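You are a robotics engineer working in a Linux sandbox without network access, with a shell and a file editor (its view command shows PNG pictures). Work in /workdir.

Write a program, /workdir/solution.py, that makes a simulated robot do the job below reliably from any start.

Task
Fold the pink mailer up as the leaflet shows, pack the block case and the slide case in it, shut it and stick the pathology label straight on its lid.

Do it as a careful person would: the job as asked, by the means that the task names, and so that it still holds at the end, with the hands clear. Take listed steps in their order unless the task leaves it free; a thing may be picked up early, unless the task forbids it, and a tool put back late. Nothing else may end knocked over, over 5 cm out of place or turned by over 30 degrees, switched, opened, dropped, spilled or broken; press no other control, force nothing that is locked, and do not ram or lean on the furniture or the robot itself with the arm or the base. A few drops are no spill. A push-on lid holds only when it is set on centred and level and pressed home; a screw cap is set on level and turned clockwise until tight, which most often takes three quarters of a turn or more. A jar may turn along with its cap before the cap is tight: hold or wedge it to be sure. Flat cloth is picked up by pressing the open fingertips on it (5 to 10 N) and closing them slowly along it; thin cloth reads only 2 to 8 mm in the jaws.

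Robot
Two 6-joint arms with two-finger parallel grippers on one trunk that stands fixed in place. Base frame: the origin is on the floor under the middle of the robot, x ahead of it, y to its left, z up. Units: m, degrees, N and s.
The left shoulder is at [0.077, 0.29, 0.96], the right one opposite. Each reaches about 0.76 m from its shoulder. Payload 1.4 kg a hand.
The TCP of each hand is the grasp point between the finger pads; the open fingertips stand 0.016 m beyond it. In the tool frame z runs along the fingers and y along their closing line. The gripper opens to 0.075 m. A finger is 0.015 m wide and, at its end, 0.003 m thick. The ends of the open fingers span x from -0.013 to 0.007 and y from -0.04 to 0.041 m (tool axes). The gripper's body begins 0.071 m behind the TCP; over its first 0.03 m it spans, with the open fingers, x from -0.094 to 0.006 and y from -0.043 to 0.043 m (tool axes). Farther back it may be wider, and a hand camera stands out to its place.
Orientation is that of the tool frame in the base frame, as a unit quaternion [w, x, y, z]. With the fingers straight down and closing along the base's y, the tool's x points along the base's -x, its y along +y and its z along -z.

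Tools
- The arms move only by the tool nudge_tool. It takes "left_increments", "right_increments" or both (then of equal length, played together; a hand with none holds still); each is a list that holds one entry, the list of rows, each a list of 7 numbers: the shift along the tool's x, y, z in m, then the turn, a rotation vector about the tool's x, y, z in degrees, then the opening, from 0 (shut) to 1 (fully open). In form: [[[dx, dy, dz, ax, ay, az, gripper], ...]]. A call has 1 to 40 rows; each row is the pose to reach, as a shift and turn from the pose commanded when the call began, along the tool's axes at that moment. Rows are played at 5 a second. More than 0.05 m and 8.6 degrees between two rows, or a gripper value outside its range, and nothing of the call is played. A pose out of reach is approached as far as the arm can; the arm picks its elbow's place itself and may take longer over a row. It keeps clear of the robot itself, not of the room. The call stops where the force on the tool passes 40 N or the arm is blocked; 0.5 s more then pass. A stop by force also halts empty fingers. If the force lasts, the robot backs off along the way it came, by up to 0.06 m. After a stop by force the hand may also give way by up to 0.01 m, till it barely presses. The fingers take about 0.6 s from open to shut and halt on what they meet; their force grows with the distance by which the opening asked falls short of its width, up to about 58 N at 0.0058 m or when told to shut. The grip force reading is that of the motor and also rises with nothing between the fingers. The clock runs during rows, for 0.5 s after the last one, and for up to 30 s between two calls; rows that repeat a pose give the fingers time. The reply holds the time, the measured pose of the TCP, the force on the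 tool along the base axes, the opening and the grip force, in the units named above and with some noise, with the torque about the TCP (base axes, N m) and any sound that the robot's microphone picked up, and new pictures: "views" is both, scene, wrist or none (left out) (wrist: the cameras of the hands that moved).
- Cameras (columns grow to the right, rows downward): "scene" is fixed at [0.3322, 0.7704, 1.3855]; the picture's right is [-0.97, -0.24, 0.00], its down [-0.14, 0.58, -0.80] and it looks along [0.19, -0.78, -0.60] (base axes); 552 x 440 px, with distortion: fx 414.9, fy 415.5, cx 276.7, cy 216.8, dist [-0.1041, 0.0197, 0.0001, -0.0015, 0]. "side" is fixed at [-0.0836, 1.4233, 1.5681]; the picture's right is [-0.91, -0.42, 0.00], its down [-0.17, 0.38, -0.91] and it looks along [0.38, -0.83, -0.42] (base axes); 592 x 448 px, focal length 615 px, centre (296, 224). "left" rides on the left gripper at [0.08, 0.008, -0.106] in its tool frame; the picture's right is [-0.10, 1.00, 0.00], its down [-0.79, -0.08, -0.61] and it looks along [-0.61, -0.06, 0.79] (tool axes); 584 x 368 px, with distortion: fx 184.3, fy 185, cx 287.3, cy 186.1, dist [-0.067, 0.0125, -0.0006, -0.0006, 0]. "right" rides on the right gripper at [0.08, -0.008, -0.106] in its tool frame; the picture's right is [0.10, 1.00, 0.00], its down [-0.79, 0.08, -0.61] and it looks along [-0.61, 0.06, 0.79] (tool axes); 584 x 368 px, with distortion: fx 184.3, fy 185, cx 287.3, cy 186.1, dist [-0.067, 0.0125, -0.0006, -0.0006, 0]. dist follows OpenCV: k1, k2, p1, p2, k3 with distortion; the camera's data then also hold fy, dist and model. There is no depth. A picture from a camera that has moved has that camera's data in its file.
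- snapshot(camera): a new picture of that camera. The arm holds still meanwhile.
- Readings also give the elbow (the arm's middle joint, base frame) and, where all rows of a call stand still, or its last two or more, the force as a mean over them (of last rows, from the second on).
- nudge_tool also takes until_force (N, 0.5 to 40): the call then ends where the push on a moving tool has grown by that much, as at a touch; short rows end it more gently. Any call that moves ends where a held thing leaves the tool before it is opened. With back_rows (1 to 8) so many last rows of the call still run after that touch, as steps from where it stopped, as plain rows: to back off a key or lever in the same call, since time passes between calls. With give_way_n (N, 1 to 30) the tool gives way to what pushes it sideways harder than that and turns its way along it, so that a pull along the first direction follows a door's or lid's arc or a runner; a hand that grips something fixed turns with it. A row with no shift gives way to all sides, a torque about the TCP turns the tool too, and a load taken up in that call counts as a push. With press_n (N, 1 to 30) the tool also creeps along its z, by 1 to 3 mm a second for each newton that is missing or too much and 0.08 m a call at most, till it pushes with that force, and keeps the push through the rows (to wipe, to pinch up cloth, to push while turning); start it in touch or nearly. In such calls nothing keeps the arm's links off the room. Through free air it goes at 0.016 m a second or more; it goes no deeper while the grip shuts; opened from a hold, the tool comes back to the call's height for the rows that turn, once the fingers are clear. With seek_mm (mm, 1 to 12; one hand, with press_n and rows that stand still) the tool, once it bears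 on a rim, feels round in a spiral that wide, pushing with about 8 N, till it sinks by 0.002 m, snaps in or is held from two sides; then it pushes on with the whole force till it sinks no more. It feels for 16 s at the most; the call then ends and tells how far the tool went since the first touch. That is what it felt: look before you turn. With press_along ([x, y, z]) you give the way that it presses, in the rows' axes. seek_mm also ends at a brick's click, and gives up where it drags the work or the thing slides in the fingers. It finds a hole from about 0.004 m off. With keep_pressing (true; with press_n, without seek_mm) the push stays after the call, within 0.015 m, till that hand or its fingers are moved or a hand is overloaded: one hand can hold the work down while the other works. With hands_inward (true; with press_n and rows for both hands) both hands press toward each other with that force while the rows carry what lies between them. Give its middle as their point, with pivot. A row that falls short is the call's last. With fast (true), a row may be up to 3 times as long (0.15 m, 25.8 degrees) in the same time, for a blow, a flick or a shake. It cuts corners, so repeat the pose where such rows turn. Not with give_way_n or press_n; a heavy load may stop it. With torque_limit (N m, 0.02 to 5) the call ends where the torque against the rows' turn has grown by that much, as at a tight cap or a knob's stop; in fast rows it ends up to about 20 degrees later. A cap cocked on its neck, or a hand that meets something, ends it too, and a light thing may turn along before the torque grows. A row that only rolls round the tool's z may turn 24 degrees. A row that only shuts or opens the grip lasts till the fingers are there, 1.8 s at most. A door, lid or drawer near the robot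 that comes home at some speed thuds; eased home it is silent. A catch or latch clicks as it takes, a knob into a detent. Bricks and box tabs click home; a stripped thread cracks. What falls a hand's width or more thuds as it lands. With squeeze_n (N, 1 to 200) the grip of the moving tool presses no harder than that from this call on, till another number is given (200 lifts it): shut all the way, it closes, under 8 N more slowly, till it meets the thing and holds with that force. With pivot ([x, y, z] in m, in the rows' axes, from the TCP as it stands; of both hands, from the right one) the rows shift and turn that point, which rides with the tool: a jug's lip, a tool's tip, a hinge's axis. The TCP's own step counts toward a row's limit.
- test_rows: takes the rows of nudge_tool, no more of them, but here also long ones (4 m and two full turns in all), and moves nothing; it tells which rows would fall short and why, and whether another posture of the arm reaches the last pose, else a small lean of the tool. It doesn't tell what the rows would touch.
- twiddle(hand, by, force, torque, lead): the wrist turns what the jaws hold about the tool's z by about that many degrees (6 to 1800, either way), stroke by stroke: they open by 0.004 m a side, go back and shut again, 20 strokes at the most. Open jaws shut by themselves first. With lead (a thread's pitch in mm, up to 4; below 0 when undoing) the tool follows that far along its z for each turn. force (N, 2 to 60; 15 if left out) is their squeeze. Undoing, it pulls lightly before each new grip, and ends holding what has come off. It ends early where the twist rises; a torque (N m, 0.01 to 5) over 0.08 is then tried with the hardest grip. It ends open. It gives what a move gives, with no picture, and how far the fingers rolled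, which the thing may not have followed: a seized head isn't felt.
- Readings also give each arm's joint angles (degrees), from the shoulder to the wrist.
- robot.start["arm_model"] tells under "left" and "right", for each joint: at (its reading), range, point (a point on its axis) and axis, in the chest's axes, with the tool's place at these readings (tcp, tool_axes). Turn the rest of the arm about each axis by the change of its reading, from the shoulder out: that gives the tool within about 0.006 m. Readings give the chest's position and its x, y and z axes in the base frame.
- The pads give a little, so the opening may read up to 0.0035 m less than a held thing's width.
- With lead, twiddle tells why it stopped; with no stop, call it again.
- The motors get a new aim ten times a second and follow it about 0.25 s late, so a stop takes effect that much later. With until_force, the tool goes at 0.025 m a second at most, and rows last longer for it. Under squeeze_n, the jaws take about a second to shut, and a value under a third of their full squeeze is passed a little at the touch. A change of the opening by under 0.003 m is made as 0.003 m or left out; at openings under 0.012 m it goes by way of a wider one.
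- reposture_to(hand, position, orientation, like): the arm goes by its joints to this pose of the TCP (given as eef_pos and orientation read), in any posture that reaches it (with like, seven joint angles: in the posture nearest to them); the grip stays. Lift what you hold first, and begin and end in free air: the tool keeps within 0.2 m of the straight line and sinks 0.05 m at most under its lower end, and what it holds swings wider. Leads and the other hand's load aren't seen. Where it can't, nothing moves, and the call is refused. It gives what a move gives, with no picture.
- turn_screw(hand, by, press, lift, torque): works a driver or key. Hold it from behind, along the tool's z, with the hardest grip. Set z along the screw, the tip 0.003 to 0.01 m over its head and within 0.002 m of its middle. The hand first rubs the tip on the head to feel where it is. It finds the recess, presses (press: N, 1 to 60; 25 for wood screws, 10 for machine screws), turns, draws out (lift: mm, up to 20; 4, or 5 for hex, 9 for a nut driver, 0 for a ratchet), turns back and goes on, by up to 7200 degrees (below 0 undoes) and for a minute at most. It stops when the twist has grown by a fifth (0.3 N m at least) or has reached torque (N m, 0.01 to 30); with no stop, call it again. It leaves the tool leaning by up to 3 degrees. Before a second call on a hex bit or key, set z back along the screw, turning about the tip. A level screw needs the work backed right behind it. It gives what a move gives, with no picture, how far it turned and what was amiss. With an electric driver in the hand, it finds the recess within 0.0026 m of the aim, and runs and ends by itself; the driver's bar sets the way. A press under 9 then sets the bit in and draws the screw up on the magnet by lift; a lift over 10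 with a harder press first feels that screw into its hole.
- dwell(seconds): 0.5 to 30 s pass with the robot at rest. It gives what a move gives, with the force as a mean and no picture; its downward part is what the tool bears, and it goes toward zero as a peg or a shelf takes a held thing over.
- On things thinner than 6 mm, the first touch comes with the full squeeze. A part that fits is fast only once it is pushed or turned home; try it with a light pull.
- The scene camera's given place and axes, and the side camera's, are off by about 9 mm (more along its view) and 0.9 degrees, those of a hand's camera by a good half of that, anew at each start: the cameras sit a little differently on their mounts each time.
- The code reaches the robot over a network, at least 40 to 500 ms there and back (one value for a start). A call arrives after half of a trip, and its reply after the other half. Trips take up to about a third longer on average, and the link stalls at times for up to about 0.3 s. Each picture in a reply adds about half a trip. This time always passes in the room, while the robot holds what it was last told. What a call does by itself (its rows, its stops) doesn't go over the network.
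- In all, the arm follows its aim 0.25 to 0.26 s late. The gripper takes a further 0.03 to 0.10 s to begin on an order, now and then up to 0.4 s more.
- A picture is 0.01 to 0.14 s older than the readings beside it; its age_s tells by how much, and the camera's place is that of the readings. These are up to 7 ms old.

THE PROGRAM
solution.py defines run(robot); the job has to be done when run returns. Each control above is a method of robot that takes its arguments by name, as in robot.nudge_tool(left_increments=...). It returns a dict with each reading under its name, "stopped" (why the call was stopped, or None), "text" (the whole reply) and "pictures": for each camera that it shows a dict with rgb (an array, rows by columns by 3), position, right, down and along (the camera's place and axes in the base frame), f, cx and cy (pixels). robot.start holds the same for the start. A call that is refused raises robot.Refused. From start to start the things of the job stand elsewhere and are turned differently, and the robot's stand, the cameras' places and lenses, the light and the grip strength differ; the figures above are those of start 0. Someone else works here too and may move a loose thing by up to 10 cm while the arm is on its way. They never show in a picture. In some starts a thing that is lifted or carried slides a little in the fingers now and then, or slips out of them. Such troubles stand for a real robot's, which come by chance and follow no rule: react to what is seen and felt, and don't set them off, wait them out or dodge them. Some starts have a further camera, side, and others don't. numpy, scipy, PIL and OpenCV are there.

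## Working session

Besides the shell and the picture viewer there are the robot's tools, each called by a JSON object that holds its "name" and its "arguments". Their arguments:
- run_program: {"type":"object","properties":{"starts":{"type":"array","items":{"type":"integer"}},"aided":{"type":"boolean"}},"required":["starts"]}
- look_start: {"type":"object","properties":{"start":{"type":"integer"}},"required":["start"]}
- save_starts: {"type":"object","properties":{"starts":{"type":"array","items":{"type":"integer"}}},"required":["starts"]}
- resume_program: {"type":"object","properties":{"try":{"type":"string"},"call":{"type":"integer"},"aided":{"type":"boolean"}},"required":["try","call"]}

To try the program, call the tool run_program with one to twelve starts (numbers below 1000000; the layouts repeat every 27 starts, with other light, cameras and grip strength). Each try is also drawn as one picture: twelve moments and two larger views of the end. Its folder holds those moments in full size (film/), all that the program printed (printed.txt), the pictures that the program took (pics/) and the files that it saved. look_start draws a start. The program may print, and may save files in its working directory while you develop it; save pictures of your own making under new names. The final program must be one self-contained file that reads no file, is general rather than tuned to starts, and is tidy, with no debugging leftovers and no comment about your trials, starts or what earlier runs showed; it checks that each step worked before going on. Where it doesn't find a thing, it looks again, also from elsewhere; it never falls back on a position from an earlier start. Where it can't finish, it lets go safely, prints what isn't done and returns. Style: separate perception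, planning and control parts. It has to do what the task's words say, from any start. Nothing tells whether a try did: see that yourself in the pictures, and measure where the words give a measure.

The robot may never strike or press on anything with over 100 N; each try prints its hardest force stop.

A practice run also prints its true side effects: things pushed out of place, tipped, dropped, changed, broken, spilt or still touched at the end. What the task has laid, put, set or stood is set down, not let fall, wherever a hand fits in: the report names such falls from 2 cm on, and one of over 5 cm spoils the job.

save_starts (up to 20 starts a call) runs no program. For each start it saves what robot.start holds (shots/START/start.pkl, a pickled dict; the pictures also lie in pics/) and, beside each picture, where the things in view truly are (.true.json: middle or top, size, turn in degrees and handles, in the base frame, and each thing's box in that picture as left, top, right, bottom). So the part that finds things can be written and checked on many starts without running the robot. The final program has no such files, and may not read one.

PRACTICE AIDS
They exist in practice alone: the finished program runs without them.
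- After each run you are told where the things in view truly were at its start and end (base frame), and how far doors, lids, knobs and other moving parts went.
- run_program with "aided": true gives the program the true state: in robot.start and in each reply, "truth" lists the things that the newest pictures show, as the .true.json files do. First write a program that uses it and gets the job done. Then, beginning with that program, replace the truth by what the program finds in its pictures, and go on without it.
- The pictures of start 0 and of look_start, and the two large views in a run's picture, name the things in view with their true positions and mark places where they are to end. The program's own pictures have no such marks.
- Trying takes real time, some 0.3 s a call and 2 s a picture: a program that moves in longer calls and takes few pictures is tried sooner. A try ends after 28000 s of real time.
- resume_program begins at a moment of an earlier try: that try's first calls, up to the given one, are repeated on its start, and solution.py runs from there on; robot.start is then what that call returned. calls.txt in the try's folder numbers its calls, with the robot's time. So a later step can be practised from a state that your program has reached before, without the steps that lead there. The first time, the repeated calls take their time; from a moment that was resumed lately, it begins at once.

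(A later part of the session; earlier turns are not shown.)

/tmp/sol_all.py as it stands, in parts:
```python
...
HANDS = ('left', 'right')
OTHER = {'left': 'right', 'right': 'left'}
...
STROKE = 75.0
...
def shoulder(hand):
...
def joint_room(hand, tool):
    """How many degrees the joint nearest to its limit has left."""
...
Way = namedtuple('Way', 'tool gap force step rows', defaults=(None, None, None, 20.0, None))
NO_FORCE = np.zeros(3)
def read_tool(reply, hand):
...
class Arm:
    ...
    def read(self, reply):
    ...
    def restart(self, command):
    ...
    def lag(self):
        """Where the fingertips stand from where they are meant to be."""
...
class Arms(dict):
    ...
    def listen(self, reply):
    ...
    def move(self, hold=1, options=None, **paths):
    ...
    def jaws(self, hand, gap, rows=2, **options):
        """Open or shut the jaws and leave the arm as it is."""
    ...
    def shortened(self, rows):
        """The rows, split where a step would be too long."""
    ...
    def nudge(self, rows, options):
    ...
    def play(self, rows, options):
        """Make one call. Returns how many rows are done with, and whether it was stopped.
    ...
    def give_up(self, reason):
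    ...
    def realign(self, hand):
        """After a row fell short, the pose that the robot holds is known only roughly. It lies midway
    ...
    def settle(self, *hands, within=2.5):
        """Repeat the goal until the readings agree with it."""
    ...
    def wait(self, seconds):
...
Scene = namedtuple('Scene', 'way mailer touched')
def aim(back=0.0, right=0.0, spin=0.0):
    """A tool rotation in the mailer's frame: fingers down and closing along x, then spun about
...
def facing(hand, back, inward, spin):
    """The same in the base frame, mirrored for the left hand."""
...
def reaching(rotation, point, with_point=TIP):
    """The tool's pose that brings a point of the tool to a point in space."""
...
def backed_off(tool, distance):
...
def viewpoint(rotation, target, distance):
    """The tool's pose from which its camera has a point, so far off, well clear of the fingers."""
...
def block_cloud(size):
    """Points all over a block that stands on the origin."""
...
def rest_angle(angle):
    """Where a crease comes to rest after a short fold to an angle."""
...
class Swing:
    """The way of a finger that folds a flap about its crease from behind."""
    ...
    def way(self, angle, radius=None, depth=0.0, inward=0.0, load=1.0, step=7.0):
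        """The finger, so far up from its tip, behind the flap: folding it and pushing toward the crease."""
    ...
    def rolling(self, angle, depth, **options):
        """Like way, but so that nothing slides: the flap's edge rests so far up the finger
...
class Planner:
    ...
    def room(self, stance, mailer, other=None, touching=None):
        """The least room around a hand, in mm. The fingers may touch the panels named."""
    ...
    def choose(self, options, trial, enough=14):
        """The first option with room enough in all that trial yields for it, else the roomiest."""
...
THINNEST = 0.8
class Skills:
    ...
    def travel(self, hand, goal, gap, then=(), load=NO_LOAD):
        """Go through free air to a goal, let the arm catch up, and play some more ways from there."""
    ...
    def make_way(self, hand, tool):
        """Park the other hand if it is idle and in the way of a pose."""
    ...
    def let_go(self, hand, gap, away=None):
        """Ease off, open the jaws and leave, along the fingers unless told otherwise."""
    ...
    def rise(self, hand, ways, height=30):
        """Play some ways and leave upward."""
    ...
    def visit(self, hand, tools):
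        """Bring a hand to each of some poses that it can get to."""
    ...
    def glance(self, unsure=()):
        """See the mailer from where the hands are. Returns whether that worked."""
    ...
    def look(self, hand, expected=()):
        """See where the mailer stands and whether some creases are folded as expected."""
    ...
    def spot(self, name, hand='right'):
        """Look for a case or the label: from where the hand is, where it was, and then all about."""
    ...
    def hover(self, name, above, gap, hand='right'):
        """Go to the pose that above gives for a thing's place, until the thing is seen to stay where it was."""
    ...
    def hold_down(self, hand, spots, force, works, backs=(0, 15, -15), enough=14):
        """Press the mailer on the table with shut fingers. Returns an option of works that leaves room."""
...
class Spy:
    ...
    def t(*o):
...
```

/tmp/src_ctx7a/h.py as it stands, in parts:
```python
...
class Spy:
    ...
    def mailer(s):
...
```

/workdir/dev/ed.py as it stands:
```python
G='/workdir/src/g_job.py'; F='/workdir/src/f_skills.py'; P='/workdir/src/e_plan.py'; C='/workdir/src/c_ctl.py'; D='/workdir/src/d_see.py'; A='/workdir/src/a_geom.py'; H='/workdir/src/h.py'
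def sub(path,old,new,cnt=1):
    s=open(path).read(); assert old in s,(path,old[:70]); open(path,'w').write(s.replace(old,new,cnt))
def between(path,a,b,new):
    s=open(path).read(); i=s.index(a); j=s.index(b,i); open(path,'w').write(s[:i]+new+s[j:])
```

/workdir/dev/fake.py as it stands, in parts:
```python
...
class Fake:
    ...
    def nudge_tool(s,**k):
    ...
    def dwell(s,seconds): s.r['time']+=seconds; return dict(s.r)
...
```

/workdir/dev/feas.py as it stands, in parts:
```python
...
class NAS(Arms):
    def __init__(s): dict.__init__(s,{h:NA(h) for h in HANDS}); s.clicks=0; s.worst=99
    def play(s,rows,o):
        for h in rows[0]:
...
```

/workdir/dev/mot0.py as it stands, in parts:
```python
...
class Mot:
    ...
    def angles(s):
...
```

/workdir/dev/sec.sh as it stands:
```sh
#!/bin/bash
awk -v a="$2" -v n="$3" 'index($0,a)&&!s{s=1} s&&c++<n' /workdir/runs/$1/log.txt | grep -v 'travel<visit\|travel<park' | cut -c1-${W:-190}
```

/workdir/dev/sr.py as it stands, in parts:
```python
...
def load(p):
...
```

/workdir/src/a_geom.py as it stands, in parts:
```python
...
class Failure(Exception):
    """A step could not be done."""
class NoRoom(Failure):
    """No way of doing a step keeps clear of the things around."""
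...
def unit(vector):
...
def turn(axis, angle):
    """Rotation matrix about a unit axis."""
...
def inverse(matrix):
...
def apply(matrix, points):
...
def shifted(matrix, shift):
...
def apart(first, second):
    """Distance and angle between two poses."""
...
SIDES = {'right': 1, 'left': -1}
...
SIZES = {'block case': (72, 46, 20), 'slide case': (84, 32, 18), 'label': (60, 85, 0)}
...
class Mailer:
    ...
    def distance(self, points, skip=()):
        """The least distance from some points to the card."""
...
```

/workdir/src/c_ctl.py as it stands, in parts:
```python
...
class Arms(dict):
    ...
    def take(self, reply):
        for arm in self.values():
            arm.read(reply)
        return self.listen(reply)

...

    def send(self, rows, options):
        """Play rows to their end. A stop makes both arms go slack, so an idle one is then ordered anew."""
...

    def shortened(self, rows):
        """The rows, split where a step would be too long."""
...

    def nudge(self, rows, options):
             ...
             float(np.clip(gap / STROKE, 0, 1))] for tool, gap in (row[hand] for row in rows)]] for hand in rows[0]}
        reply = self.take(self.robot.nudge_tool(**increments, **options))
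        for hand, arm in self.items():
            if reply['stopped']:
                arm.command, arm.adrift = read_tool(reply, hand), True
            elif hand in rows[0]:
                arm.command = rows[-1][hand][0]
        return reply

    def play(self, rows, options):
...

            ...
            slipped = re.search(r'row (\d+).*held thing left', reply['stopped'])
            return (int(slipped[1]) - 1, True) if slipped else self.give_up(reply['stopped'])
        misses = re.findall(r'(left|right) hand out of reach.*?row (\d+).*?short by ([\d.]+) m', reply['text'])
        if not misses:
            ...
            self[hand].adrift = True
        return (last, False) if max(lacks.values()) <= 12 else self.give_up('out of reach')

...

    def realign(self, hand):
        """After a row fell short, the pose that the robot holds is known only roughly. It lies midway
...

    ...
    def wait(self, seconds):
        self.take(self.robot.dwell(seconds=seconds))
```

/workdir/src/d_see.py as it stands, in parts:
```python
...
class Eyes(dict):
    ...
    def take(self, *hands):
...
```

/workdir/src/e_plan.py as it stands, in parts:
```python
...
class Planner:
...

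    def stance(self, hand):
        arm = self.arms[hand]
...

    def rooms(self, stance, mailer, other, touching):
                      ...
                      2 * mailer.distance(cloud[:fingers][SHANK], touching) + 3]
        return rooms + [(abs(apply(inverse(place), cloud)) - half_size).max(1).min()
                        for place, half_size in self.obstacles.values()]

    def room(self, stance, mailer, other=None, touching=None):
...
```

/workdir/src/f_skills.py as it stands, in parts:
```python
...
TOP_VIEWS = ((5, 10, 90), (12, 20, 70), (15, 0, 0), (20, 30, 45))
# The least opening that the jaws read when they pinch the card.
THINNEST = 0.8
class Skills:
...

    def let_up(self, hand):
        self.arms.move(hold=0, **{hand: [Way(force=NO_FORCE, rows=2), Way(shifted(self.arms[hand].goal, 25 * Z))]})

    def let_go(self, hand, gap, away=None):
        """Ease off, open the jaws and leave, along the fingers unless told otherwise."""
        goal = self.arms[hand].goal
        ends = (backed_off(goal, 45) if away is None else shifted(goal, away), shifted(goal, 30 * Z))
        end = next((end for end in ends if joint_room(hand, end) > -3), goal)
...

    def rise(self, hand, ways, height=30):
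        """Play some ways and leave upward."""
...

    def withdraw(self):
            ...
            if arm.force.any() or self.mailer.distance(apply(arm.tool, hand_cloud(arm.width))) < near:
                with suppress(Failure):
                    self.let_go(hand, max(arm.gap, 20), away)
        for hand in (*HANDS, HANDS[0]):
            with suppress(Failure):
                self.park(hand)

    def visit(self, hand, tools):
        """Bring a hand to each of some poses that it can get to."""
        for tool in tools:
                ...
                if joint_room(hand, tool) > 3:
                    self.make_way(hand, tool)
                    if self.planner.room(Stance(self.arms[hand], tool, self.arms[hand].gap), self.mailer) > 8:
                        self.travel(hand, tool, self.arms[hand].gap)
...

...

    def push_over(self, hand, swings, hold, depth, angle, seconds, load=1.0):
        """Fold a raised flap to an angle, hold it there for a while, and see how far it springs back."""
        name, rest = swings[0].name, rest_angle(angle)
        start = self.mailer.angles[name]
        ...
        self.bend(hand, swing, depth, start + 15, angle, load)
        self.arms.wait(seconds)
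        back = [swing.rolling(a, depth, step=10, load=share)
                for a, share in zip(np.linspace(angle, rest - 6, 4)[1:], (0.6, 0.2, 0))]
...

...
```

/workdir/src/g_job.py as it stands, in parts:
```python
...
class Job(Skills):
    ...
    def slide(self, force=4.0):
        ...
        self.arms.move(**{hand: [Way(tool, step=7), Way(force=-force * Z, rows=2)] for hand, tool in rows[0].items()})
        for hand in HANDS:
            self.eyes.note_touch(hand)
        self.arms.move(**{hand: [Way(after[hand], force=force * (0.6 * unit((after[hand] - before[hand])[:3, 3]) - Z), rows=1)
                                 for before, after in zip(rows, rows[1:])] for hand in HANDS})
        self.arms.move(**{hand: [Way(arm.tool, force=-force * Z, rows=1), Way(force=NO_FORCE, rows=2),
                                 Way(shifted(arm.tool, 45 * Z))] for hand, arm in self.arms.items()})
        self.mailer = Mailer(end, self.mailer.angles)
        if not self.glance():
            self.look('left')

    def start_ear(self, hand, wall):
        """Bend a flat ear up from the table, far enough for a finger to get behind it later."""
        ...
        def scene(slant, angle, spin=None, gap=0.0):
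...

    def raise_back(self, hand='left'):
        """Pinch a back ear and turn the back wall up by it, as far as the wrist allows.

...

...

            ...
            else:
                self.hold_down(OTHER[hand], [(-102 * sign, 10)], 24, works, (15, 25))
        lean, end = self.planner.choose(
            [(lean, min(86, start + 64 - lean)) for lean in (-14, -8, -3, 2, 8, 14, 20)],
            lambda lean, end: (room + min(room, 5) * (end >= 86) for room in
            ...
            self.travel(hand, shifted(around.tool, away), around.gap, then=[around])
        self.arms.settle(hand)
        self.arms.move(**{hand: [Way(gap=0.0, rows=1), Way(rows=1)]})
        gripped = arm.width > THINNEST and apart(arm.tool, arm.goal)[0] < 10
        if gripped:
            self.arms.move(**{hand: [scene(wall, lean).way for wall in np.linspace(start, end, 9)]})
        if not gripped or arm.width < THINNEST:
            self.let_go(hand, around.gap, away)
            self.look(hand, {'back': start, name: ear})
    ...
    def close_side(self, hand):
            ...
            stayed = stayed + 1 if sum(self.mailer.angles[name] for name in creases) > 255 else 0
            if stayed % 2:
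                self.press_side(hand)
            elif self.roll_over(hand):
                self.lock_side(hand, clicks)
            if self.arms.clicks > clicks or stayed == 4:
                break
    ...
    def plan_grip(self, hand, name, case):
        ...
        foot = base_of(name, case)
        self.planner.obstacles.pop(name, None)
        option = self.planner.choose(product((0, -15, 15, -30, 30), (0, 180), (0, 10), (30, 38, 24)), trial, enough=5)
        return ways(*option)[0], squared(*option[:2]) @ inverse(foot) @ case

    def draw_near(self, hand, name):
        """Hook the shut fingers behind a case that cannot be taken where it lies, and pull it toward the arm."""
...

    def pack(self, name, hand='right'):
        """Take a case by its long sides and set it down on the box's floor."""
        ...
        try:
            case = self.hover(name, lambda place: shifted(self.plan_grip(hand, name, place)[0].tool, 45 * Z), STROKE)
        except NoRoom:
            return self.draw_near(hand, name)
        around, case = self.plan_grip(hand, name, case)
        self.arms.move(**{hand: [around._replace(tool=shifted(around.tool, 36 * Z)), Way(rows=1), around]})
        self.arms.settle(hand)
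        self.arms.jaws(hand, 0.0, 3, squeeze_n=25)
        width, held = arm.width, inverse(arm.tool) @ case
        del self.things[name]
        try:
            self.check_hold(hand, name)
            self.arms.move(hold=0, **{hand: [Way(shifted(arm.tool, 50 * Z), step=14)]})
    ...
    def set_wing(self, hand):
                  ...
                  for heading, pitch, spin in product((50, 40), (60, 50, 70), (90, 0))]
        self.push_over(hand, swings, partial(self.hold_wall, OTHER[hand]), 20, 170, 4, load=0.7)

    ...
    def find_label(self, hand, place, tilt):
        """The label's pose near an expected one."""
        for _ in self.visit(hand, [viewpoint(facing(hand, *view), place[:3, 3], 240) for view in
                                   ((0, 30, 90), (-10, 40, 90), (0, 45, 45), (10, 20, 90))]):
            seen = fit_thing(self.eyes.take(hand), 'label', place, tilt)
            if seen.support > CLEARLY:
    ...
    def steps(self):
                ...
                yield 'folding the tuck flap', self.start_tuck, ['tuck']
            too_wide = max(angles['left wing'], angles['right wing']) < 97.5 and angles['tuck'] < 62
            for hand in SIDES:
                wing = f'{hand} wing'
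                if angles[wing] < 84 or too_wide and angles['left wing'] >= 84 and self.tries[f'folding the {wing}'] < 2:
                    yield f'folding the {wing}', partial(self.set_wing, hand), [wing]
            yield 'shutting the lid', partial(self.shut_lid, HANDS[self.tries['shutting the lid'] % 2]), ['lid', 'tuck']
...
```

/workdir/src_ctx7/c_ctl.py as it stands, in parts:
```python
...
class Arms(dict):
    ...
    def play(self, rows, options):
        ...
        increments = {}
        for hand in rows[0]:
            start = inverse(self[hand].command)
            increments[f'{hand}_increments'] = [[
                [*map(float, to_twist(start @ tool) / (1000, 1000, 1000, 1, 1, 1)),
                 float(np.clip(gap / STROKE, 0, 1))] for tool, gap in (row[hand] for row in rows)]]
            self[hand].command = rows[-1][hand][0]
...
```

View /workdir/v/a.png

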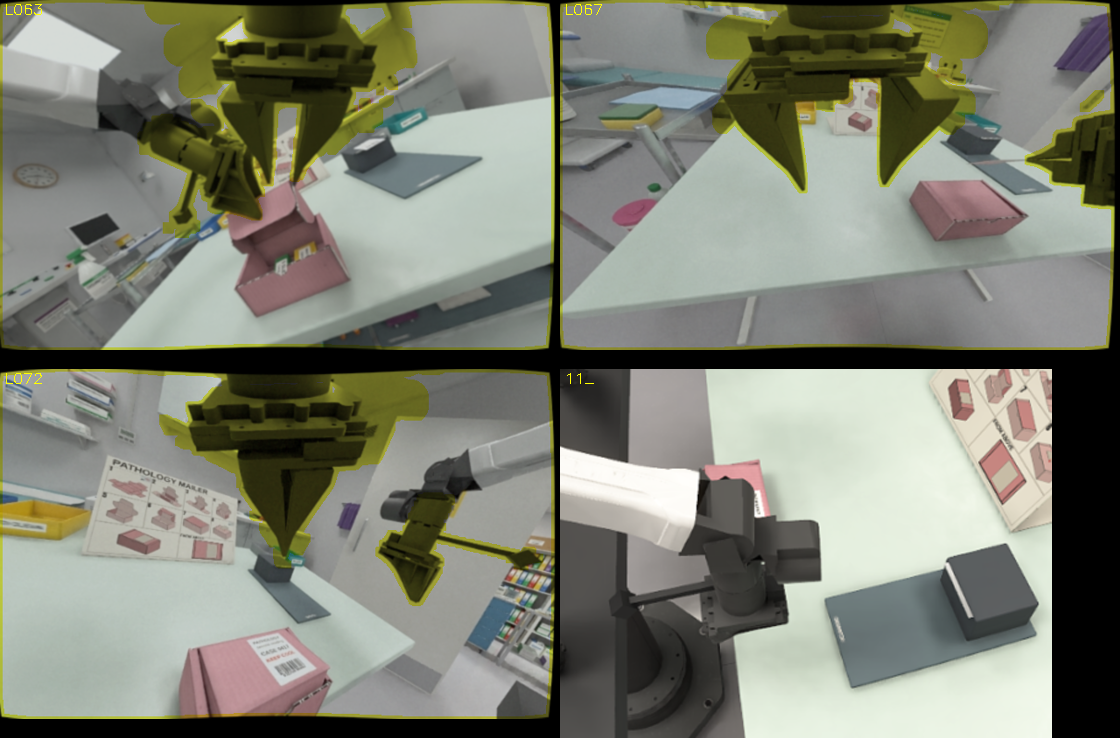

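```bash
cd /workdir; sed -i "s/grep -v 'travel<visit/grep -v 'stops so far\\\\|travel<visit/" dev/sec.sh; dev/sec.sh 081_start37 '== laying the label' 60 | tail -n +8 | cut -c1-130 | head -14; dev/sec.sh 081_start28 '== peeling' 50 | cut -c1-130; ls runs/081_start28/looks | tail -1; grep -n "def fit_thing" -A32 src/d_see.py
```

```text
 HELD#68 label 0.70 [1.9 1.4 2.0]-0.7
   choose 20 presser<lay_label 3 ['.'] [168. 200.  20.  26. 101.  40.  70. 237.]
   741 lay_label R[18 -19 126] e[-0.0 -4.1 1.8] F[-0 0 1] w0.3 g55
   742 settle<lay_label R[20 -16 126] e[1.5 -2.0 1.2] F[2 -2 1] w0.3 g55
   743 settle<lay_label R[20 -16 126] e[1.5 -1.9 1.3] F[2 -1 1] w0.3 g55
   744 lay_label R[18 -34 76] e[-0.5 -2.2 6.2] F[0 -0 1] w0.3 g55
   745 travel<lay_label L[48 55 126] e[28.1 30.7 59.6] F[-1 -0 0] w0.0 g32
   746 lay_label R[110 -68 119] e[1.4 -0.4 4.6] F[-2 1 -0] w12.5
   747 let_up<lay_label L[50 57 178] e[30.4 32.6 87.4] F[-1 -1 -0] w0.0 g32
== pressing the label down | call 747 1426s
   choose 20 presser<press_label 1 ['.'] [160. 160.  20.  50. 103.  37.  42. 273.]
   749 travel<approach L[49 68 183] e[28.6 32.4 87.4] F[-2 -4 -1] w0.0 g32
 SEE#69 0.66 1s [358.9 -35.6 -88.0] moved[68.0 -62.7 0.0]1.5 F=93 B=88 Lid=95 Tk=81 RFE=90 RBE=90 RO=90 RT=86 RI=94 RW=100 LFE=90 
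   true M(358 -31 1|-88 t0) F=89? B=90 Lid=76 Tk=100 RFE=90? RBE=90 RO=90? RT=84 RI=95? RW=98 LFE=90? LBE=90 LO=90 LT=80 LI=99 LW=
== peeling the label off | call 545 1088s
   552 travel<hover R[273 171 122] e[0.4 -6.5 -4.2] F[1 -2 0] w30.4
 THING#58 label 0.35 [726.4 -230.9 823.1]-94.2 err[-1.1 -11.7 0.1]0.8
   554 take_label R[271 214 84] e[-2.1 -0.0 2.4] F[0 -3 1] w30.4
   555 settle<take_label R[272 215 85] e[-1.9 1.2 3.6] F[1 -2 1] w30.4
   556 settle<take_label R[273 215 84] e[-0.9 0.8 2.7] F[1 -2 0] w30.4
   557 take_label R[272 216 85] e[-1.8 -0.1 -0.7] F[0 -2 1] w30.4
   559 take_label R[270 168 163] e[0.6 1.2 -2.2] F[-0 3 -0] w0.1 g56
 HELD#59 label 0.10 [-4.1 0.0 0.2]3.2
== laying the label on the lid | call 560 1127s
   562 travel<lay_label R[18 -17 164] e[-2.2 -5.3 -5.4] F[1 1 -1] w0.1 g56
 SEE#60 0.62 0s [476.3 38.8 -89.4] moved[3.8 -1.5 0.0]-0.0 F=90 B=90 Lid=92 Tk=87 RFE=90 RBE=90 RO=89 RT=84 RI=94 RW=99 LFE=90 LBE
   true M(489 41 1|-90 t0) F=89 B=91 Lid=92 Tk=88 RFE=90 RBE=90? RO=90 RT=80 RI=99 RW=98 LFE=90? LBE=90? LO=90? LT=83 LI=97? LW=98
   565 lay_label R[22 -13 138] e[1.8 -1.4 1.3] F[0 -1 1] w0.1 g56
   566 settle<lay_label R[22 -12 136] e[1.5 -0.8 -0.6] F[2 -2 1] w0.1 g57
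 HELD#61 label 0.01 [0.1 -5.6 -4.6]0.6
 HELD#62 label 0.05 [2.9 2.2 2.3]-2.4
 HELD#63 label 0.01 [7.2 2.6 2.7]-1.6
 FAILURE the label is not where it should be find_label<lay_label
 SEE#64 0.63 0s [473.9 40.9 -89.0] moved[-2.1 -2.4 0.0]0.4 F=91 B=94 Lid=86 Tk=82 RFE=90 RBE=90 RO=89 RT=84 RI=94 RW=99 LFE=90 LBE
   true M(489 41 1|-90 t0) F=89 B=91 Lid=92 Tk=88 RFE=90 RBE=90? RO=90? RT=80? RI=99? RW=98? LFE=90 LBE=90 LO=90 LT=83 LI=97 LW=98
== laying the label on the lid | call 579 1168s
   581 travel<lay_label R[18 -15 169] e[-2.4 -4.0 -0.5] F[2 -2 1] w0.1 g56
 SEE#65 0.57 0s [476.7 38.1 -89.4] moved[2.8 2.8 0.0]-0.4 F=90 B=92 Lid=89 Tk=81 RFE=90 RBE=90 RO=89 RT=84 RI=94 RW=99 LFE=90 LBE=
   true M(489 41 1|-90 t0) F=89 B=91 Lid=92 Tk=88 RFE=90 RBE=90? RO=90 RT=80 RI=99 RW=98 LFE=90? LBE=90? LO=90? LT=83 LI=97? LW=98
   584 lay_label R[21 -12 137] e[0.6 -0.9 0.4] F[-1 -1 1] w0.1 g57
 HELD#66 label 0.01 [0.1 -5.9 -4.9]0.6
 HELD#67 label 0.03 [1.1 0.9 0.9]-1.0
 HELD#68 label 0.02 [8.6 5.3 5.4]-0.2
 FAILURE the label is not where it should be find_label<lay_label
089.pkl
377:def fit_thing(pictures, name, place, tilt=0.1):
378-    """A case's or the label's pose near a rough one, and how well the pictures bear it out."""
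379-    def changed(values):
380-        return moved(place, values) @ from_twist(np.r_[0, 0, 0, values[4:], 0])
381-
382-    def colour(rgb):
383-        return np.maximum(COLOURS[name](rgb), white(rgb))
384-
385-    result = fit(pictures, lambda values: thing_faces(name, changed(values)), (12, 12, 3, 8, tilt, tilt), colour, (9, 7, 5, 3, 2, 2))
386-    for picture in pictures:
387-        picture.jitter = np.zeros(6)
388-    return Sighting(changed(result.values), result.support)
389-
390-
391-def patches(mask):
392-    """The outlines of a plan view's parts: of the broad ones, of those with wide gaps, and of thin frames."""
393-    for closed, opened in ((5, 9), (33, 9), (9, 3)):
394-        solid = cv2.morphologyEx(mask, cv2.MORPH_CLOSE, np.ones((closed, closed)))
395-        solid = cv2.morphologyEx(solid, cv2.MORPH_OPEN, cv2.getStructuringElement(cv2.MORPH_ELLIPSE, (opened, opened)))
396-        for contour in cv2.findContours(solid, cv2.RETR_EXTERNAL, cv2.CHAIN_APPROX_SIMPLE)[0]:
397-            yield GRID[0, 0] + CELL * contour[:, 0, ::-1]
398-
399-
400-def enclosure(outline, z):
401-    """The pose, length and width of the tightest rectangle round an outline."""
402-    def turned(yaw):
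403-        return outline @ turn(Z, yaw)[:2, :2]
404-
405-    yaw = min(range(-90, 90), key=lambda yaw: np.ptp(turned(yaw), axis=0) @ (1, 1.02))
406-    middle = turn(Z, yaw)[:2, :2] @ (turned(yaw).min(0) + turned(yaw).max(0)) / 2
407-    return flat_pose(*middle, yaw, z), np.ptp(turned(yaw), axis=0)
408-
409-
```

```bash
cd /workdir; python3 dev/mont.py 081_start28 L61@120,30,520,300 L62@120,30,520,300 L60.1@120,30,520,300 L59@120,30,520,300; python3 - <<'E'
import pickle
for r,ids in (('081_start28',(58,59,60,61)),('081_start37',(65,66,67,68))):
  for i in ids:
    d=pickle.load(open(f'/workdir/runs/{r}/looks/{i:03d}.pkl','rb')); t=d['truth']['pathology label']; print(r,i,{k:v for k,v in t.items() if k not in('name','box')})
E
grep -h -A3 'HELD.*label' runs/077*/log.txt runs/08*/log.txt | grep HELD | cut -c1-60 | tr '\n' ';'
```

```text
081_start28 58 {'centre': [0.738, -0.233, 0.823], 'size': [0.06, 0.085, 0.0], 'yaw': -95.0, 'tilt': 0, 'foot_top_z': [0.822, 0.824]}
081_start28 59 {'centre': [0.684, -0.234, 0.882], 'size': [0.06, 0.085, 0.0], 'yaw': -95.0, 'tilt': 36, 'foot_top_z': [0.857, 0.906]}
081_start28 60 {'centre': [0.497, 0.021, 0.879], 'size': [0.06, 0.085, 0.0], 'yaw': -89.0, 'tilt': 41, 'foot_top_z': [0.851, 0.907]}
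081_start28 61 {'centre': [0.312, -0.337, 0.881], 'size': [0.06, 0.085, 0.0], 'yaw': 180.0, 'tilt': 90, 'foot_top_z': [0.839, 0.924]}
081_start37 65 {'centre': [0.694, -0.285, 0.823], 'size': [0.06, 0.085, 0.0], 'yaw': -86.0, 'tilt': 0, 'foot_top_z': [0.822, 0.824]}
081_start37 66 {'centre': [0.639, -0.291, 0.888], 'size': [0.06, 0.085, 0.0], 'yaw': -86.0, 'tilt': 36, 'foot_top_z': [0.863, 0.912]}
081_start37 67 {'centre': [0.426, 0.02, 0.887], 'size': [0.06, 0.085, 0.0], 'yaw': -89.0, 'tilt': 41, 'foot_top_z': [0.86, 0.914]}
081_start37 68 {'centre': [0.43, 0.016, 0.855], 'size': [0.06, 0.085, 0.0], 'yaw': -90.0, 'tilt': 41, 'foot_top_z': [0.828, 0.882]}
 HELD#57 label 0.14 [0.8 22.6 1.5]1.1; HELD#59 label 0.66 [1.6 3.0 2.8]-0.8; HELD#62 label 0.83 [2.3 3.4 -0.1]-2.5; HELD#58 label 0.04 [-1.6 0.9 0.1]-0.3; HELD#60 label 0.67 [-0.1 2.5 0.3]3.3; HELD#63 label 0.84 [-0.4 7.0 0.1]-4.9; HELD#59 label 0.00 [-0.8 -0.0 0.1]0.1; HELD#61 label 0.69 [-0.2 2.6 2.5]-0.2; HELD#64 label 0.84 [0.9 3.6 0.5]-2.0; HELD#56 label 0.12 [-6.4 22.2 1.3]1.6; HELD#58 label 0.68 [5.7 1.7 3.2]-0.9; HELD#61 label 0.85 [-2.6 -1.0 1.1]-2.5; HELD#69 label 0.00 [2.3 0.0 -0.1]0.1; HELD#73 label 0.77 [-2.9 4.3 1.9]-1.7; HELD#76 label 0.82 [2.8 3.0 1.1]-1.0; HELD#63 label 0.06 [-9.1 4.9 0.9]1.2; HELD#65 label 0.70 [0.7 0.8 1.4]3.3; HELD#68 label 0.84 [0.9 4.1 1.2]-5.6; HELD#64 label 0.04 [1.7 0.9 0.0]0.4; HELD#66 label 0.74 [5.7 4.3 3.4]-0.8; HELD#69 label 0.84 [-1.1 3.0 0.4]-1.6; HELD#65 label 0.00 [-2.0 0.0 0.1]-0.3; HELD#67 label 0.71 [2.0 2.1 0.1]1.4; HELD#70 label 0.83 [4.1 2.9 1.1]-3.7; HELD#56 label 0.04 [-3.5 4.0 0.5]-1.1; HELD#58 label 0.76 [1.5 2.7 4.1]-0.6; HELD#61 label 0.84 [-2.7 0.9 1.9]-2.6; HELD#67 label 0.18 [-7.1 22.0 1.8]1.7; HELD#69 label 0.71 [-1.0 1.5 3.4]1.2; HELD#72 label 0.83 [2.0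 2.3 0.7]-4.0; HELD#62 label 0.22 [-5.7 19.7 1.6]1.0; HELD#64 label 0.77 [0.5 3.9 2.4]-2.1; HELD#67 label 0.83 [2.3 2.7 1.1]0.4; HELD#53 label 0.01 [-1.4 7.2 0.8]-1.7; HELD#55 label 0.73 [-10.9 0.8 -2.2]2.3; HELD#58 label 0.83 [14.1 1.6 -0.3]-1.6; HELD#63 label 0.14 [-6.9 21.0 1.8]1.1; HELD#63 label 0.16 [-4.0 23.0 1.8]0.5; HELD#65 label 0.61 [2.3 1.9 1.1]-2.1; HELD#68 label 0.19 [8.2 -5.2 0.4]-0.5; HELD#69 label 0.83 [0.3 3.4 -1.0]-1.8; HELD#75 label 0.00 [-1.5 0.0 0.1]-0.2; HELD#77 label 0.72 [4.5 5.1 7.4]-0.9; HELD#80 label 0.85 [-2.6 -3.3 1.2]-3.0; HELD#59 label 0.10 [-4.1 0.0 0.2]3.2; HELD#61 label 0.01 [0.1 -5.6 -4.6]0.6; HELD#62 label 0.05 [2.9 2.2 2.3]-2.4; HELD#63 label 0.01 [7.2 2.6 2.7]-1.6; HELD#66 label 0.01 [0.1 -5.9 -4.9]0.6; HELD#67 label 0.03 [1.1 0.9 0.9]-1.0; HELD#68 label 0.02 [8.6 5.3 5.4]-0.2; HELD#71 label 0.01 [0.1 -4.5 -3.8]0.8; HELD#72 label 0.04 [1.7 1.3 1.4]-1.8; HELD#73 label 0.02 [7.6 4.6 4.7]-0.1; HELD#76 label 0.01 [0.2 -6.5 -5.4]0.7; HELD#77 label 0.05 [1.3 1.0 1.0]-1.8; HELD#78 label 0.02 [9.8 5.2 5.3]-0.5; HELD#81 label 0.01 [0.2 -6.9 -5.8]0.7; HELD#82 label 0.05 [0.8 0.7 0.8]-0.8; HELD#83 label 0.01 [5.4 2.0 2.1]-1.4; HELD#86 label 0.01 [0.1 -5.8 -4.8]0.7; HELD#87 label 0.03 [-0.9 -2.1 -2.1]-3.2; HELD#88 label 0.01 [5.1 1.9 1.9]-1.4; HELD#66 label 0.00 [1.3 -0.0 -0.1]-0.0; HELD#68 label 0.70 [1.9 1.4 2.0]-0.7; HELD#73 label 0.47 [9.3 -4.8 5.0]7.9; HELD#55 label 0.13 [-2.2 21.7 1.7]0.1; HELD#57 label 0.62 [1.1 0.8 1.4]1.1; HELD#60 label 0.84 [0.5 0.4 0.3]-3.8;
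```

View /workdir/v/a.png

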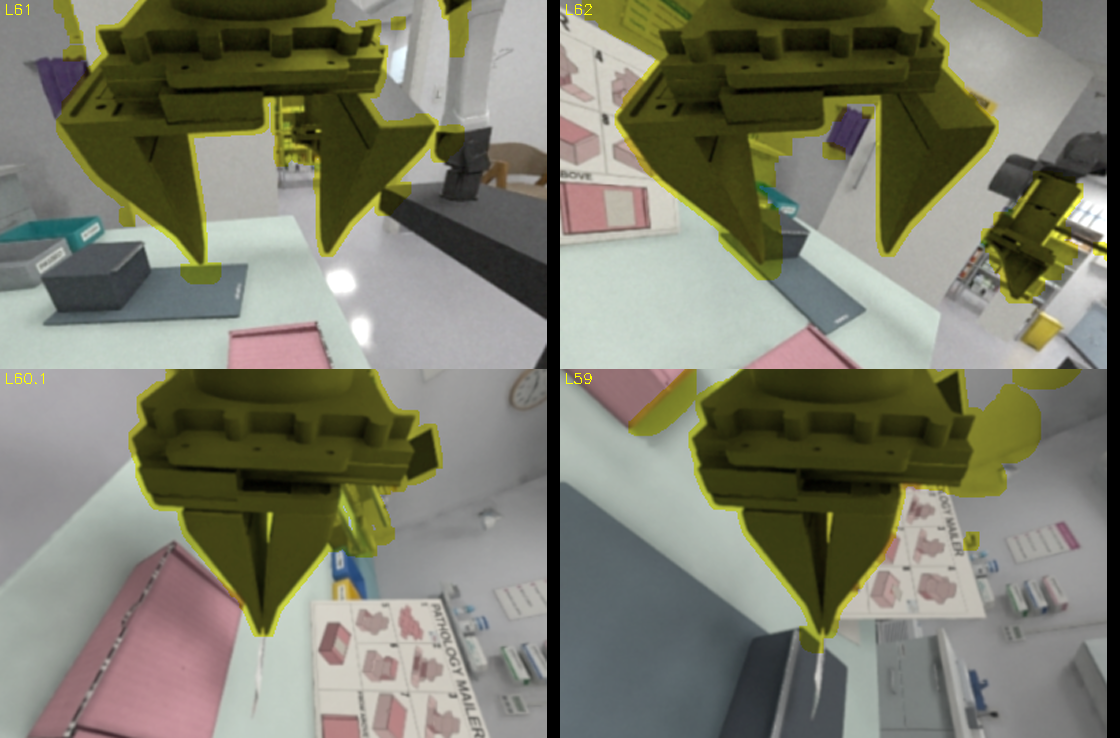

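```bash
cd /workdir; dev/sec.sh 081_start37 '== making the left' 70 | grep -B2 -A1 'out of reach' | cut -c1-200 | head -14; awk '/^== /{s=index($0,"bending the right back ear")} s' runs/081_start53/log.txt | grep -v 'visit\|SEE\|park' | sed 's/| err/err/; s/  */ /g' | cut -c1-125 | sed -n 8,62p
```

```text
   536 lock_side<close_side L[-81 -3 18] e[0.4 -1.7 -2.4] F[-2 -3 18] w8.6 g55 || 
   537 let_go<close_left L[-77 -40 90] e[2.3 2.0 1.1] F[-0 1 -1] w23.7
   >> 538 right hand out of reach, approached as far as the arm can: row 8 (row 8: the arm would meet the other arm; short by 0.01 m and 0.0 degrees)
   >> 539 right hand out of reach, approached as far as the arm can: row 1 (row 1: the arm would meet the other arm; short by 0.023 m and 0.0 degrees)
 FAILURE a move was cut short: out of reach give_up<play<send
   >> 540 right hand out of reach, approached as far as the arm can: row 5 (row 5: the arm would meet the other arm; short by 0.01 m and 0.0 degrees)
   >> 541 right hand out of reach, approached as far as the arm can: row 1 (row 1: the arm would meet the other arm; short by 0.021 m and 0.0 degrees)
 FAILURE a move was cut short: out of reach give_up<play<send
   >> 542 right hand out of reach, approached as far as the arm can: row 5 (row 5: the arm would meet the other arm; short by 0.017 m and 1.0 degrees)
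 FAILURE a move was cut short: out of reach give_up<play<send
 SEE#45 0.70 8s [418.6 -30.3 -68.5] moved[68.1 -12.6 0.0]15.9 F=89 B=90 RFE=90 RBE=90 RO=90 RT=86 RI=94 LFE=90 LBE=90 LO=89 LT=63 LI=97
 231 let_go<withdraw L[-61 6 103] e[-1.1 0.4 -5.7] F[0 -0 -1] w20.0
 true M(464 42 2|-96 t0) F=80 RFE=95 LFE=93 LBE=99 err [-4.5 1.7 -2.5]1.3 
== bending the right back ear up | call 246 408s
 choose 17 fit_beside<hold_down<hold_floor 223 [] [130. 177. 20. 50. 62. 17. 22. 180. 179. 190. 181.]
 247 travel<approach L[-23 20 21] e[1.7 -4.0 -0.3] F[-0 0 2] w0.0 g39
 true M(449 49 2|-93 t0) F=80 RFE=95 LFE=93 LBE=99 err [-4.5 2.6 -2.5]1.5 
 250 hold_down<hold_floor L[-31 19 -6] e[-5.8 -5.3 -8.6] F[1 -1 30] w0.0 g39
 252 travel<catch R[117 74 6] e[2.0 -5.3 -1.9] F[2 -2 7] w42.0 || M(449 49|-93 t0) F=80 RFE=95
 254 catch<start_ear R[102 72 7] e[-7.3 -6.8 0.7] F[7 -3 5] w42.5 || 
 256 catch<start_ear R[101 73 10] e[-7.8 -6.0 -1.4] F[5 -0 -1] w42.5 || 
 258 follow<catch R[101 73 14] e[-6.8 -6.3 -4.4] F[4 1 -2] w42.5 || RBE=7
 260 follow<catch R[101 73 18] e[-5.5 -6.2 -7.2] F[5 1 -2] w42.5 || RBE=11
 262 follow<catch R[69 63 37] e[-30.3 -16.0 -0.5] F[0 -0 -1] w42.0 || RBE=0
 264 follow<catch R[67 59 42] e[-21.8 -20.4 -4.8] F[1 -3 -0] w42.0 || 
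 265 rise<start_ear R[113 77 47] e[-2.4 -1.8 -4.2] F[-0 -1 -1] w42.0
 true M(449 49 1|-93 t0) F=80 RFE=95 LFE=93 LBE=99 err [-7.4 4.0 -2.5]1.8 
== bending the right back ear up | call 267 431s
 choose 17 fit_beside<hold_down<hold_floor 145 [] [130. 179. 20. 50. 62. 17. 23. 181. 181. 192. 183.]
 268 hold_down<hold_floor L[-29 17 -5] e[-5.8 -5.1 -8.3] F[-0 -1 28] w0.0 g39
 270 travel<catch R[118 78 12] e[3.3 -1.2 3.5] F[1 -1 6] w42.0 || 
 272 catch<start_ear R[103 68 7] e[-5.6 -10.6 -4.7] F[6 -2 2] w42.5 || 
 274 catch<start_ear R[103 70 11] e[-6.0 -9.5 -5.9] F[6 1 -1] w42.7 || RBE=3
 276 follow<catch R[103 69 15] e[-5.3 -9.8 -8.2] F[5 -0 -2] w42.5 || RBE=9
 278 follow<catch R[102 69 22] e[-4.6 -9.9 -8.1] F[4 1 -1] w42.5 || RBE=17
 280 follow<catch R[68 61 42] e[-31.2 -18.0 -0.3] F[1 -2 -1] w42.0 || RBE=4
 282 follow<catch R[65 63 52] e[-24.1 -16.5 -0.4] F[2 -3 -0] w42.0 || 
 283 rise<start_ear R[112 77 53] e[-2.9 -1.8 -3.2] F[1 -1 -0] w42.0
 true M(450 49 1|-93 t0) F=80 RFE=95 RBE=4 LFE=93 LBE=99 err [-7.3 3.0 -2.5]1.9 
== bending the right back ear up | call 285 449s
 choose 14 fit_beside<hold_down<hold_floor 1 [] [ 96. 251. 20. 50. 58. 40. 47. 24. 14. 68. 101.]
 286 hold_down<hold_floor L[-29 17 -5] e[-5.8 -5.0 -8.1] F[-1 -1 29] w0.0 g39
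 288 travel<catch R[120 85 15] e[2.4 -1.6 5.6] F[2 -2 7] w42.0 || 
 290 catch<start_ear R[83 65 21] e[-28.7 -21.3 6.0] F[2 -3 1] w42.0 || 
 292 catch<start_ear R[90 67 12] e[-21.5 -19.6 -3.3] F[3 -4 1] w42.0 || RBE=-0
 294 catch<start_ear R[78 71 31] e[-32.9 -15.0 11.5] F[0 -0 -0] w42.0 || RBE=4
 296 follow<catch R[78 71 32] e[-32.1 -15.0 5.1] F[0 0 -1] w42.0 || 
 298 follow<catch R[78 68 33] e[-30.1 -17.9 0.5] F[1 -1 -0] w42.0 || 
 300 follow<catch R[77 64 36] e[-25.1 -22.3 -9.5] F[-0 -1 -0] w42.0 || 
 302 follow<catch R[72 67 47] e[-19.3 -19.9 -8.9] F[2 -4 0] w42.0 || 
 303 rise<start_ear R[115 84 56] e[-2.9 -2.5 -3.4] F[-0 -1 -0] w42.0
 true M(450 49 1|-93 t0) F=80 RFE=95 RBE=4 LFE=93 LBE=99 err [-7.4 3.4 -2.5]1.9 
== bending the right back ear up | call 305 470s
 choose 16 fit_beside<hold_down<hold_floor 145 [] [130. 179. 20. 396. 62. 16. 23. 181. 181. 192. 183.]
 306 hold_down<hold_floor L[-29 17 -5] e[-5.6 -5.1 -7.9] F[0 -1 30] w0.0 g40
 308 travel<catch R[117 78 12] e[2.2 -1.2 3.4] F[1 -2 8] w42.0 || 
 310 catch<start_ear R[103 69 7] e[-5.9 -9.7 -4.7] F[6 -2 2] w42.5 || 
 312 catch<start_ear R[102 70 15] e[-6.8 -8.6 -1.7] F[4 0 -1] w42.5 || RBE=11
 314 follow<catch R[102 70 18] e[-6.4 -8.9 -5.8] F[3 -0 -1] w42.5 || RBE=15
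 316 follow<catch R[100 71 23] e[-5.8 -8.5 -6.7] F[5 -0 -0] w42.5 || RBE=22
 318 follow<catch R[83 67 38] e[-16.2 -12.3 -4.4] F[2 -1 -1] w42.2 || RBE=57
 320 follow<catch R[73 64 47] e[-15.7 -15.7 -5.7] F[2 -3 0] w42.2 || RBE=70
 321 rise<start_ear R[111 77 51] e[-4.0 -2.1 -4.8] F[-0 -0 -1] w42.0
 true M(450 49 1|-93 t0) F=80 RFE=95 RBE=34 LFE=93 LBE=99 err [-7.6 3.5 -2.5]1.8 
```

```bash
cd /workdir; cat > /tmp/e7.py <<'E'
exec(open('/workdir/dev/ed.py').read())
# control
between(C,"    def send(self, rows, options):","    def shortened(",
'''    def orders(self):
        return {hand: (arm.command, arm.gap) for hand, arm in self.items()}

    def send(self, rows, options):
        """Play rows to their end. A stop makes both arms go slack, so an idle one is then ordered anew."""
        idle = {hand: order for hand, order in self.orders().items() if hand not in rows[0]}
        try:
            for _ in range(len(rows) // 30 + 8):
                rows = self.shortened(rows)
                played, stopped = self.play(rows[:40], options)
                rows = [{**idle, **row} if stopped else row for row in rows[played:]]
                if not rows:
                    return
            raise Failure('a move was stopped again and again')
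        except Failure:
            for hand, arm in self.items():
                if hand in idle:
                    self.nudge(self.shortened([idle, idle]), {})
                else:
                    arm.restart(arm.command)
            raise

''')
between(C,"        reply = self.take(self.robot.nudge_tool(","    def play(",
'''        for hand in rows[0]:
            self[hand].command = rows[-1][hand][0]
        return self.take(self.robot.nudge_tool(**increments, **options))

''')
sub(C,'''        for arm in self.values():
            arm.read(reply)
        return self.listen(reply)''','''        for hand, arm in self.items():
            arm.read(reply)
            if reply['stopped']:
                arm.command, arm.adrift = read_tool(reply, hand), True
        return self.listen(reply)''')
sub(C,'''            return (int(slipped[1]) - 1, True) if slipped else self.give_up(reply['stopped'])
''','''            if not slipped:
                raise Failure(f'a move was {reply["stopped"]}')
            return int(slipped[1]) - 1, True
''')
between(C,"        return (last, False) if max(lacks","    def realign(",
'''        if max(lacks.values()) > 12:
            raise Failure('a move fell short')
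        return last, False

''')
sub(C,'''        self.take(self.robot.dwell(seconds=seconds))
''','''        orders = self.orders()
        if self.take(self.robot.dwell(seconds=seconds))['stopped']:
            self.send([orders] * 5 * int(seconds), {})
''')
# planner
sub(P,'''        return rooms + [(abs(apply(inverse(place), cloud)) - half_size).max(1).min()
                        for place, half_size in self.obstacles.values()]
''','''        return rooms + self.clearances(cloud)
''')
sub(P,'''    def stance(self, hand):''','''    def clearances(self, cloud):
        return [(abs(apply(inverse(place), cloud)) - half_size).max(1).min() for place, half_size in self.obstacles.values()]

    def stance(self, hand):''')
# skills
sub(F,'''        self.arms.move(hold=0, **{hand: [Way(force=NO_FORCE, rows=2), Way(shifted(self.arms[hand].goal, 25 * Z))]})
''','''        self.arms.move(hold=0, **{hand: [Way(force=NO_FORCE, rows=2), Way(self.retreat(hand, 25 * Z))]})
''')
between(F,'''        goal = self.arms[hand].goal
        ends = (backed_off''',"    def rise(",
'''        end = self.retreat(hand, -45 * self.arms[hand].goal[:3, 2] if away is None else away)
        self.arms.move(hold=0, **{hand: [Way(force=NO_FORCE, rows=2), Way(gap=gap, rows=1), Way(rows=1), Way(end, step=14)]})

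''')
sub(F,'''    def let_up(self, hand):''','''    def retreat(self, hand, away):
        """Where a hand can go when it is to leave a given way."""
        goal = self.arms[hand].goal
        ends = (shifted(goal, away), shifted(goal, 30 * Z), backed_off(goal, 30))
        return next((end for end in ends if joint_room(hand, end) > -3), goal)

    def let_up(self, hand):''')
sub(F,'''    def visit(self, hand, tools):
        """Bring a hand to each of some poses that it can get to."""''','''    def visit(self, hand, tools, ousting=True):
        """Bring a hand to each of some poses that it can get to, if need be and allowed by parking the other."""''')
sub(F,'''                    self.make_way(hand, tool)
                    if self.planner.room(''','''                    if ousting:
                        self.make_way(hand, tool)
                    if self.planner.room(''')
sub(F,"angle, seconds, load=1.0):","angle, seconds, load=1.0, beyond=0.0):")
sub(F,'''        """Fold a raised flap to an angle, hold it there for a while, and see how far it springs back."""''',
'''        """Fold a raised flap to an angle and some mm beyond, hold it for a while, and see how far it springs back."""''')
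sub(F,"        name, rest = swings[0].name, rest_angle(angle)","        name, rest, arm = swings[0].name, rest_angle(angle), self.arms[hand]")
sub(F,'''        self.arms.wait(seconds)
        back =''','''        if beyond:
            self.arms.move(hold=0, **{hand: [Way(shifted(arm.goal, beyond * unit(arm.force)), rows=2)]})
        self.arms.wait(seconds)
        back =''')
# job
sub(G,"20, 170, 4, load=0.7)","20, 170, 4, load=0.7, beyond=7)")
between(G,"            too_wide = max(","                    yield f'folding the {wing}'",
'''            for hand in SIDES:
                wing = f'{hand} wing'
                if angles[wing] < (95 if angles['tuck'] < 62 and self.tries[f'folding the {wing}'] < 2 else 84):
''')
sub(G,'''    def raise_back(self, hand='left'):
        """Pinch a back ear''','''    def square_front(self, hand):
        """Push the front wall upright: while it leans out, its ears stand too high for a side wall to lock over them."""
        sign = SIDES[hand]
        swings = [(Swing(self.mailer, 'front', (50 * sign, -114.5), aim(back, -inward * sign, spin * sign)),)
                  for spin, inward, back in product((90, 45), (10, 25), (15, 5))]
        swing, = self.planner.choose(swings, lambda swing: self.planner.trial(
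            hand, [swing.scene(swing.rolling(angle, 14, load=0.5), angle) for angle in (93, 58)]), enough=10)
        outside = Way(swing.rolling(58, 14).tool, 0.0, NO_FORCE, 10)
        self.travel(hand, backed_off(outside.tool, 35), 0.0, then=[outside, swing.rolling(93, 14, load=0.5), Way(rows=2)])
        self.rise(hand, [outside])

    def raise_back(self, hand='left'):
        """Pinch a back ear''')
sub(G,'''                self.hold_down(OTHER[hand], [(-102 * sign, 10)], 24, works, (15, 25))
''','''                self.hold_down(OTHER[hand], [(-102 * sign, 10)], 24, works, (15, 25))
                self.square_front(hand)
''')
sub(G,'''        if gripped:
            self.arms.move(**{hand: [scene(wall, lean).way for wall in np.linspace(start, end, 9)]})
        if not gripped or arm.width < THINNEST:''','''        if gripped:
            with suppress(Failure):
                self.arms.move(**{hand: [scene(wall, lean).way for wall in np.linspace(start, end, 9)]})
        if not arm.force.any() or arm.width < THINNEST:''')
sub(G,'''        gripped = arm.width > THINNEST and apart(arm.tool, arm.goal)[0] < 10
        if gripped:''','''        if arm.width > THINNEST and apart(arm.tool, arm.goal)[0] < 10:''')
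sub(G,'''            if stayed % 2:
                self.press_side(hand)
            elif self.roll_over(hand):
                self.lock_side(hand, clicks)
''','''            with suppress(Failure):
                if stayed % 2:
                    self.press_side(hand)
                elif self.roll_over(hand):
                    self.lock_side(hand, clicks)
''')
sub(G,'''        for hand in HANDS:
            self.let_go(hand, 24, -80 * self.arms[hand].goal[:3, 2])
''','''        for hand in HANDS:
            away = -80 * self.arms[hand].goal[:3, 2]
            self.make_way(hand, self.retreat(hand, away))
            self.let_go(hand, 24, away)
''')
between(G,"    def draw_near(","    def pack(",
'''    def room_round(self, name, case):
        """How far a case would lie from everything else."""
        self.planner.obstacles.pop(name, None)
        cloud = apply(case, block_cloud(SIZES[name]))
        return min([self.mailer.distance(cloud), *self.planner.clearances(cloud)])

    def drag_free(self, hand, name):
        """Drag a case that cannot be taken where it lies, under the shut fingers, to a roomier and nearer place."""
        case = self.things[name]
        top = apply(case, SIZES[name][2] * Z)
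        reach = top - shoulder(hand)
        shift = max((45 * turn(Z, heading) @ X for heading in range(0, 360, 20)), key=lambda shift: (
            min(self.room_round(name, shifted(case, shift)), 35) - 0.3 * np.linalg.norm(reach + shift)))
        tools = [(reaching(turn(Z, np.degrees(np.arctan2(-reach[0], reach[1]))) @ aim(lean, 0, 90), top),) for lean in (20, 32, 44, 56)]
        tool, = self.planner.choose(tools, lambda tool: self.planner.trial(
            hand, [Scene(Way(shifted(tool, share * shift), 0.0, NO_FORCE), self.mailer, ()) for share in (0, 1)]))
        self.travel(hand, backed_off(tool, 35), 0.0, then=[Way(tool, step=7), Way(force=-4 * Z, rows=2)])
        self.rise(hand, [Way(shifted(tool, shift), force=2.4 * unit(shift) - 4 * Z, step=8), Way(force=NO_FORCE, rows=2)], 50)
        self.spot(name)

''')
between(G,'''        try:
            case = self.hover(''',"        self.arms.settle(hand)\n        self.arms.jaws(hand, 0.0, 3, squeeze_n=25)",
'''        try:
            case = self.hover(name, lambda place: shifted(self.plan_grip(hand, name, place)[0].tool, 45 * Z), STROKE)
        except NoRoom:
            return self.drag_free(hand, name)
        around, case = self.plan_grip(hand, name, case)
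        self.arms.move(**{hand: [around._replace(tool=shifted(around.tool, 36 * Z)), Way(rows=1), around]})
        if arm.lag[2] > 12:
            self.rise(hand, [], 70)
            self.spot(name)
            return self.drag_free(hand, name)
''')
sub(G,'''        self.planner.obstacles.pop(name, None)
        option = self.planner.choose(product((0, -15''','''        if self.room_round(name, case) < 16 and self.tries[f'packing the {name}'] < 3:
            raise NoRoom(f'the {name} lies too close to something')
        option = self.planner.choose(product((0, -15''')
sub(G,'''        for _ in self.visit(hand, [viewpoint(facing(hand, *view), place[:3, 3], 240) for view in
                                   ((0, 30, 90), (-10, 40, 90), (0, 45, 45), (10, 20, 90))]):
''','''        tools = [viewpoint(facing(hand, *view), place[:3, 3], distance) for distance, view in product((240, 290), LABEL_VIEWS)]
        for _ in self.visit(hand, tools, ousting=False):
''')
sub(F,"# The least opening","LABEL_VIEWS = ((0, 30, 90), (-10, 40, 90), (0, 45, 45), (10, 20, 90))\n# The least opening")
sub(G,'''        if not self.glance():
            self.look(other)
        self.arms.move(**{hand: [Way(shifted(held(droop), 55 * Z), step=8), Way(shifted(held(droop), 22 * Z), step=8)]})
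''','''        if not self.glance():
            self.look(other)
        self.travel(hand, shifted(held(droop), 55 * Z), 0.0, then=[Way(shifted(held(droop), 22 * Z), step=8)])
''')
E
python3 /tmp/e7.py; grep -n "def distance" -A16 src/a_geom.py; grep -n "squeeze" src/*.py | cut -c1-140; grep -n "dwell" -A4 dev/fake.py | head
```

```text
197:    def distance(self, points, skip=()):
198-        """The least distance from some points to the card."""
199-        least = np.inf
200-        for name, frame in self.frames().items():
201-            if name in skip:
202-                continue
203-            outline = PANELS[name].outline
204-            local = apply(inverse(frame), points) - (0, 0, HALF_CARD)
205-            beside = np.maximum(outline.min(0) - local[:, :2], local[:, :2] - outline.max(0))
206-            local = local[np.maximum(beside.max(1), abs(local[:, 2])) < min(least, 40)]
207-            if len(local):
208-                beside = np.maximum(outline_distance(outline, local[:, :2]), 0)
209-                least = min(least, np.hypot(beside, local[:, 2]).min())
210-        return min(least - HALF_CARD, 40)
211-
212-
src/g_job.py:230:        down, squeeze = unit(top[:3, 2] - Z), 12
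src/g_job.py:235:            self.arms.jaws(hand, 0.0, 3, squeeze_n=squeeze)
src/g_job.py:241:            squeeze = float(np.clip(squeeze + 0.6 * (21 - grip), 8, 22))
src/g_job.py:242:        self.arms.move(options={'squeeze_n': 200}, **{hand: [Way(arm.tool, 0.0, -16 * Z, rows=3)]})
src/g_job.py:376:        self.arms.jaws(hand, 0.0, 3, squeeze_n=25)
src/g_job.py:397:            self.arms.jaws(hand, width + 12, 3, squeeze_n=200)
43:    def dwell(s,seconds): s.r['time']+=seconds; return dict(s.r)
44-    def snapshot(s,camera): return dict(truth=list(T.values()),text='',stopped=None,pictures={camera:s.start['pictures'].get(camera)})
45-G['FAKE']=f=Fake(N); G['run'](f)
```

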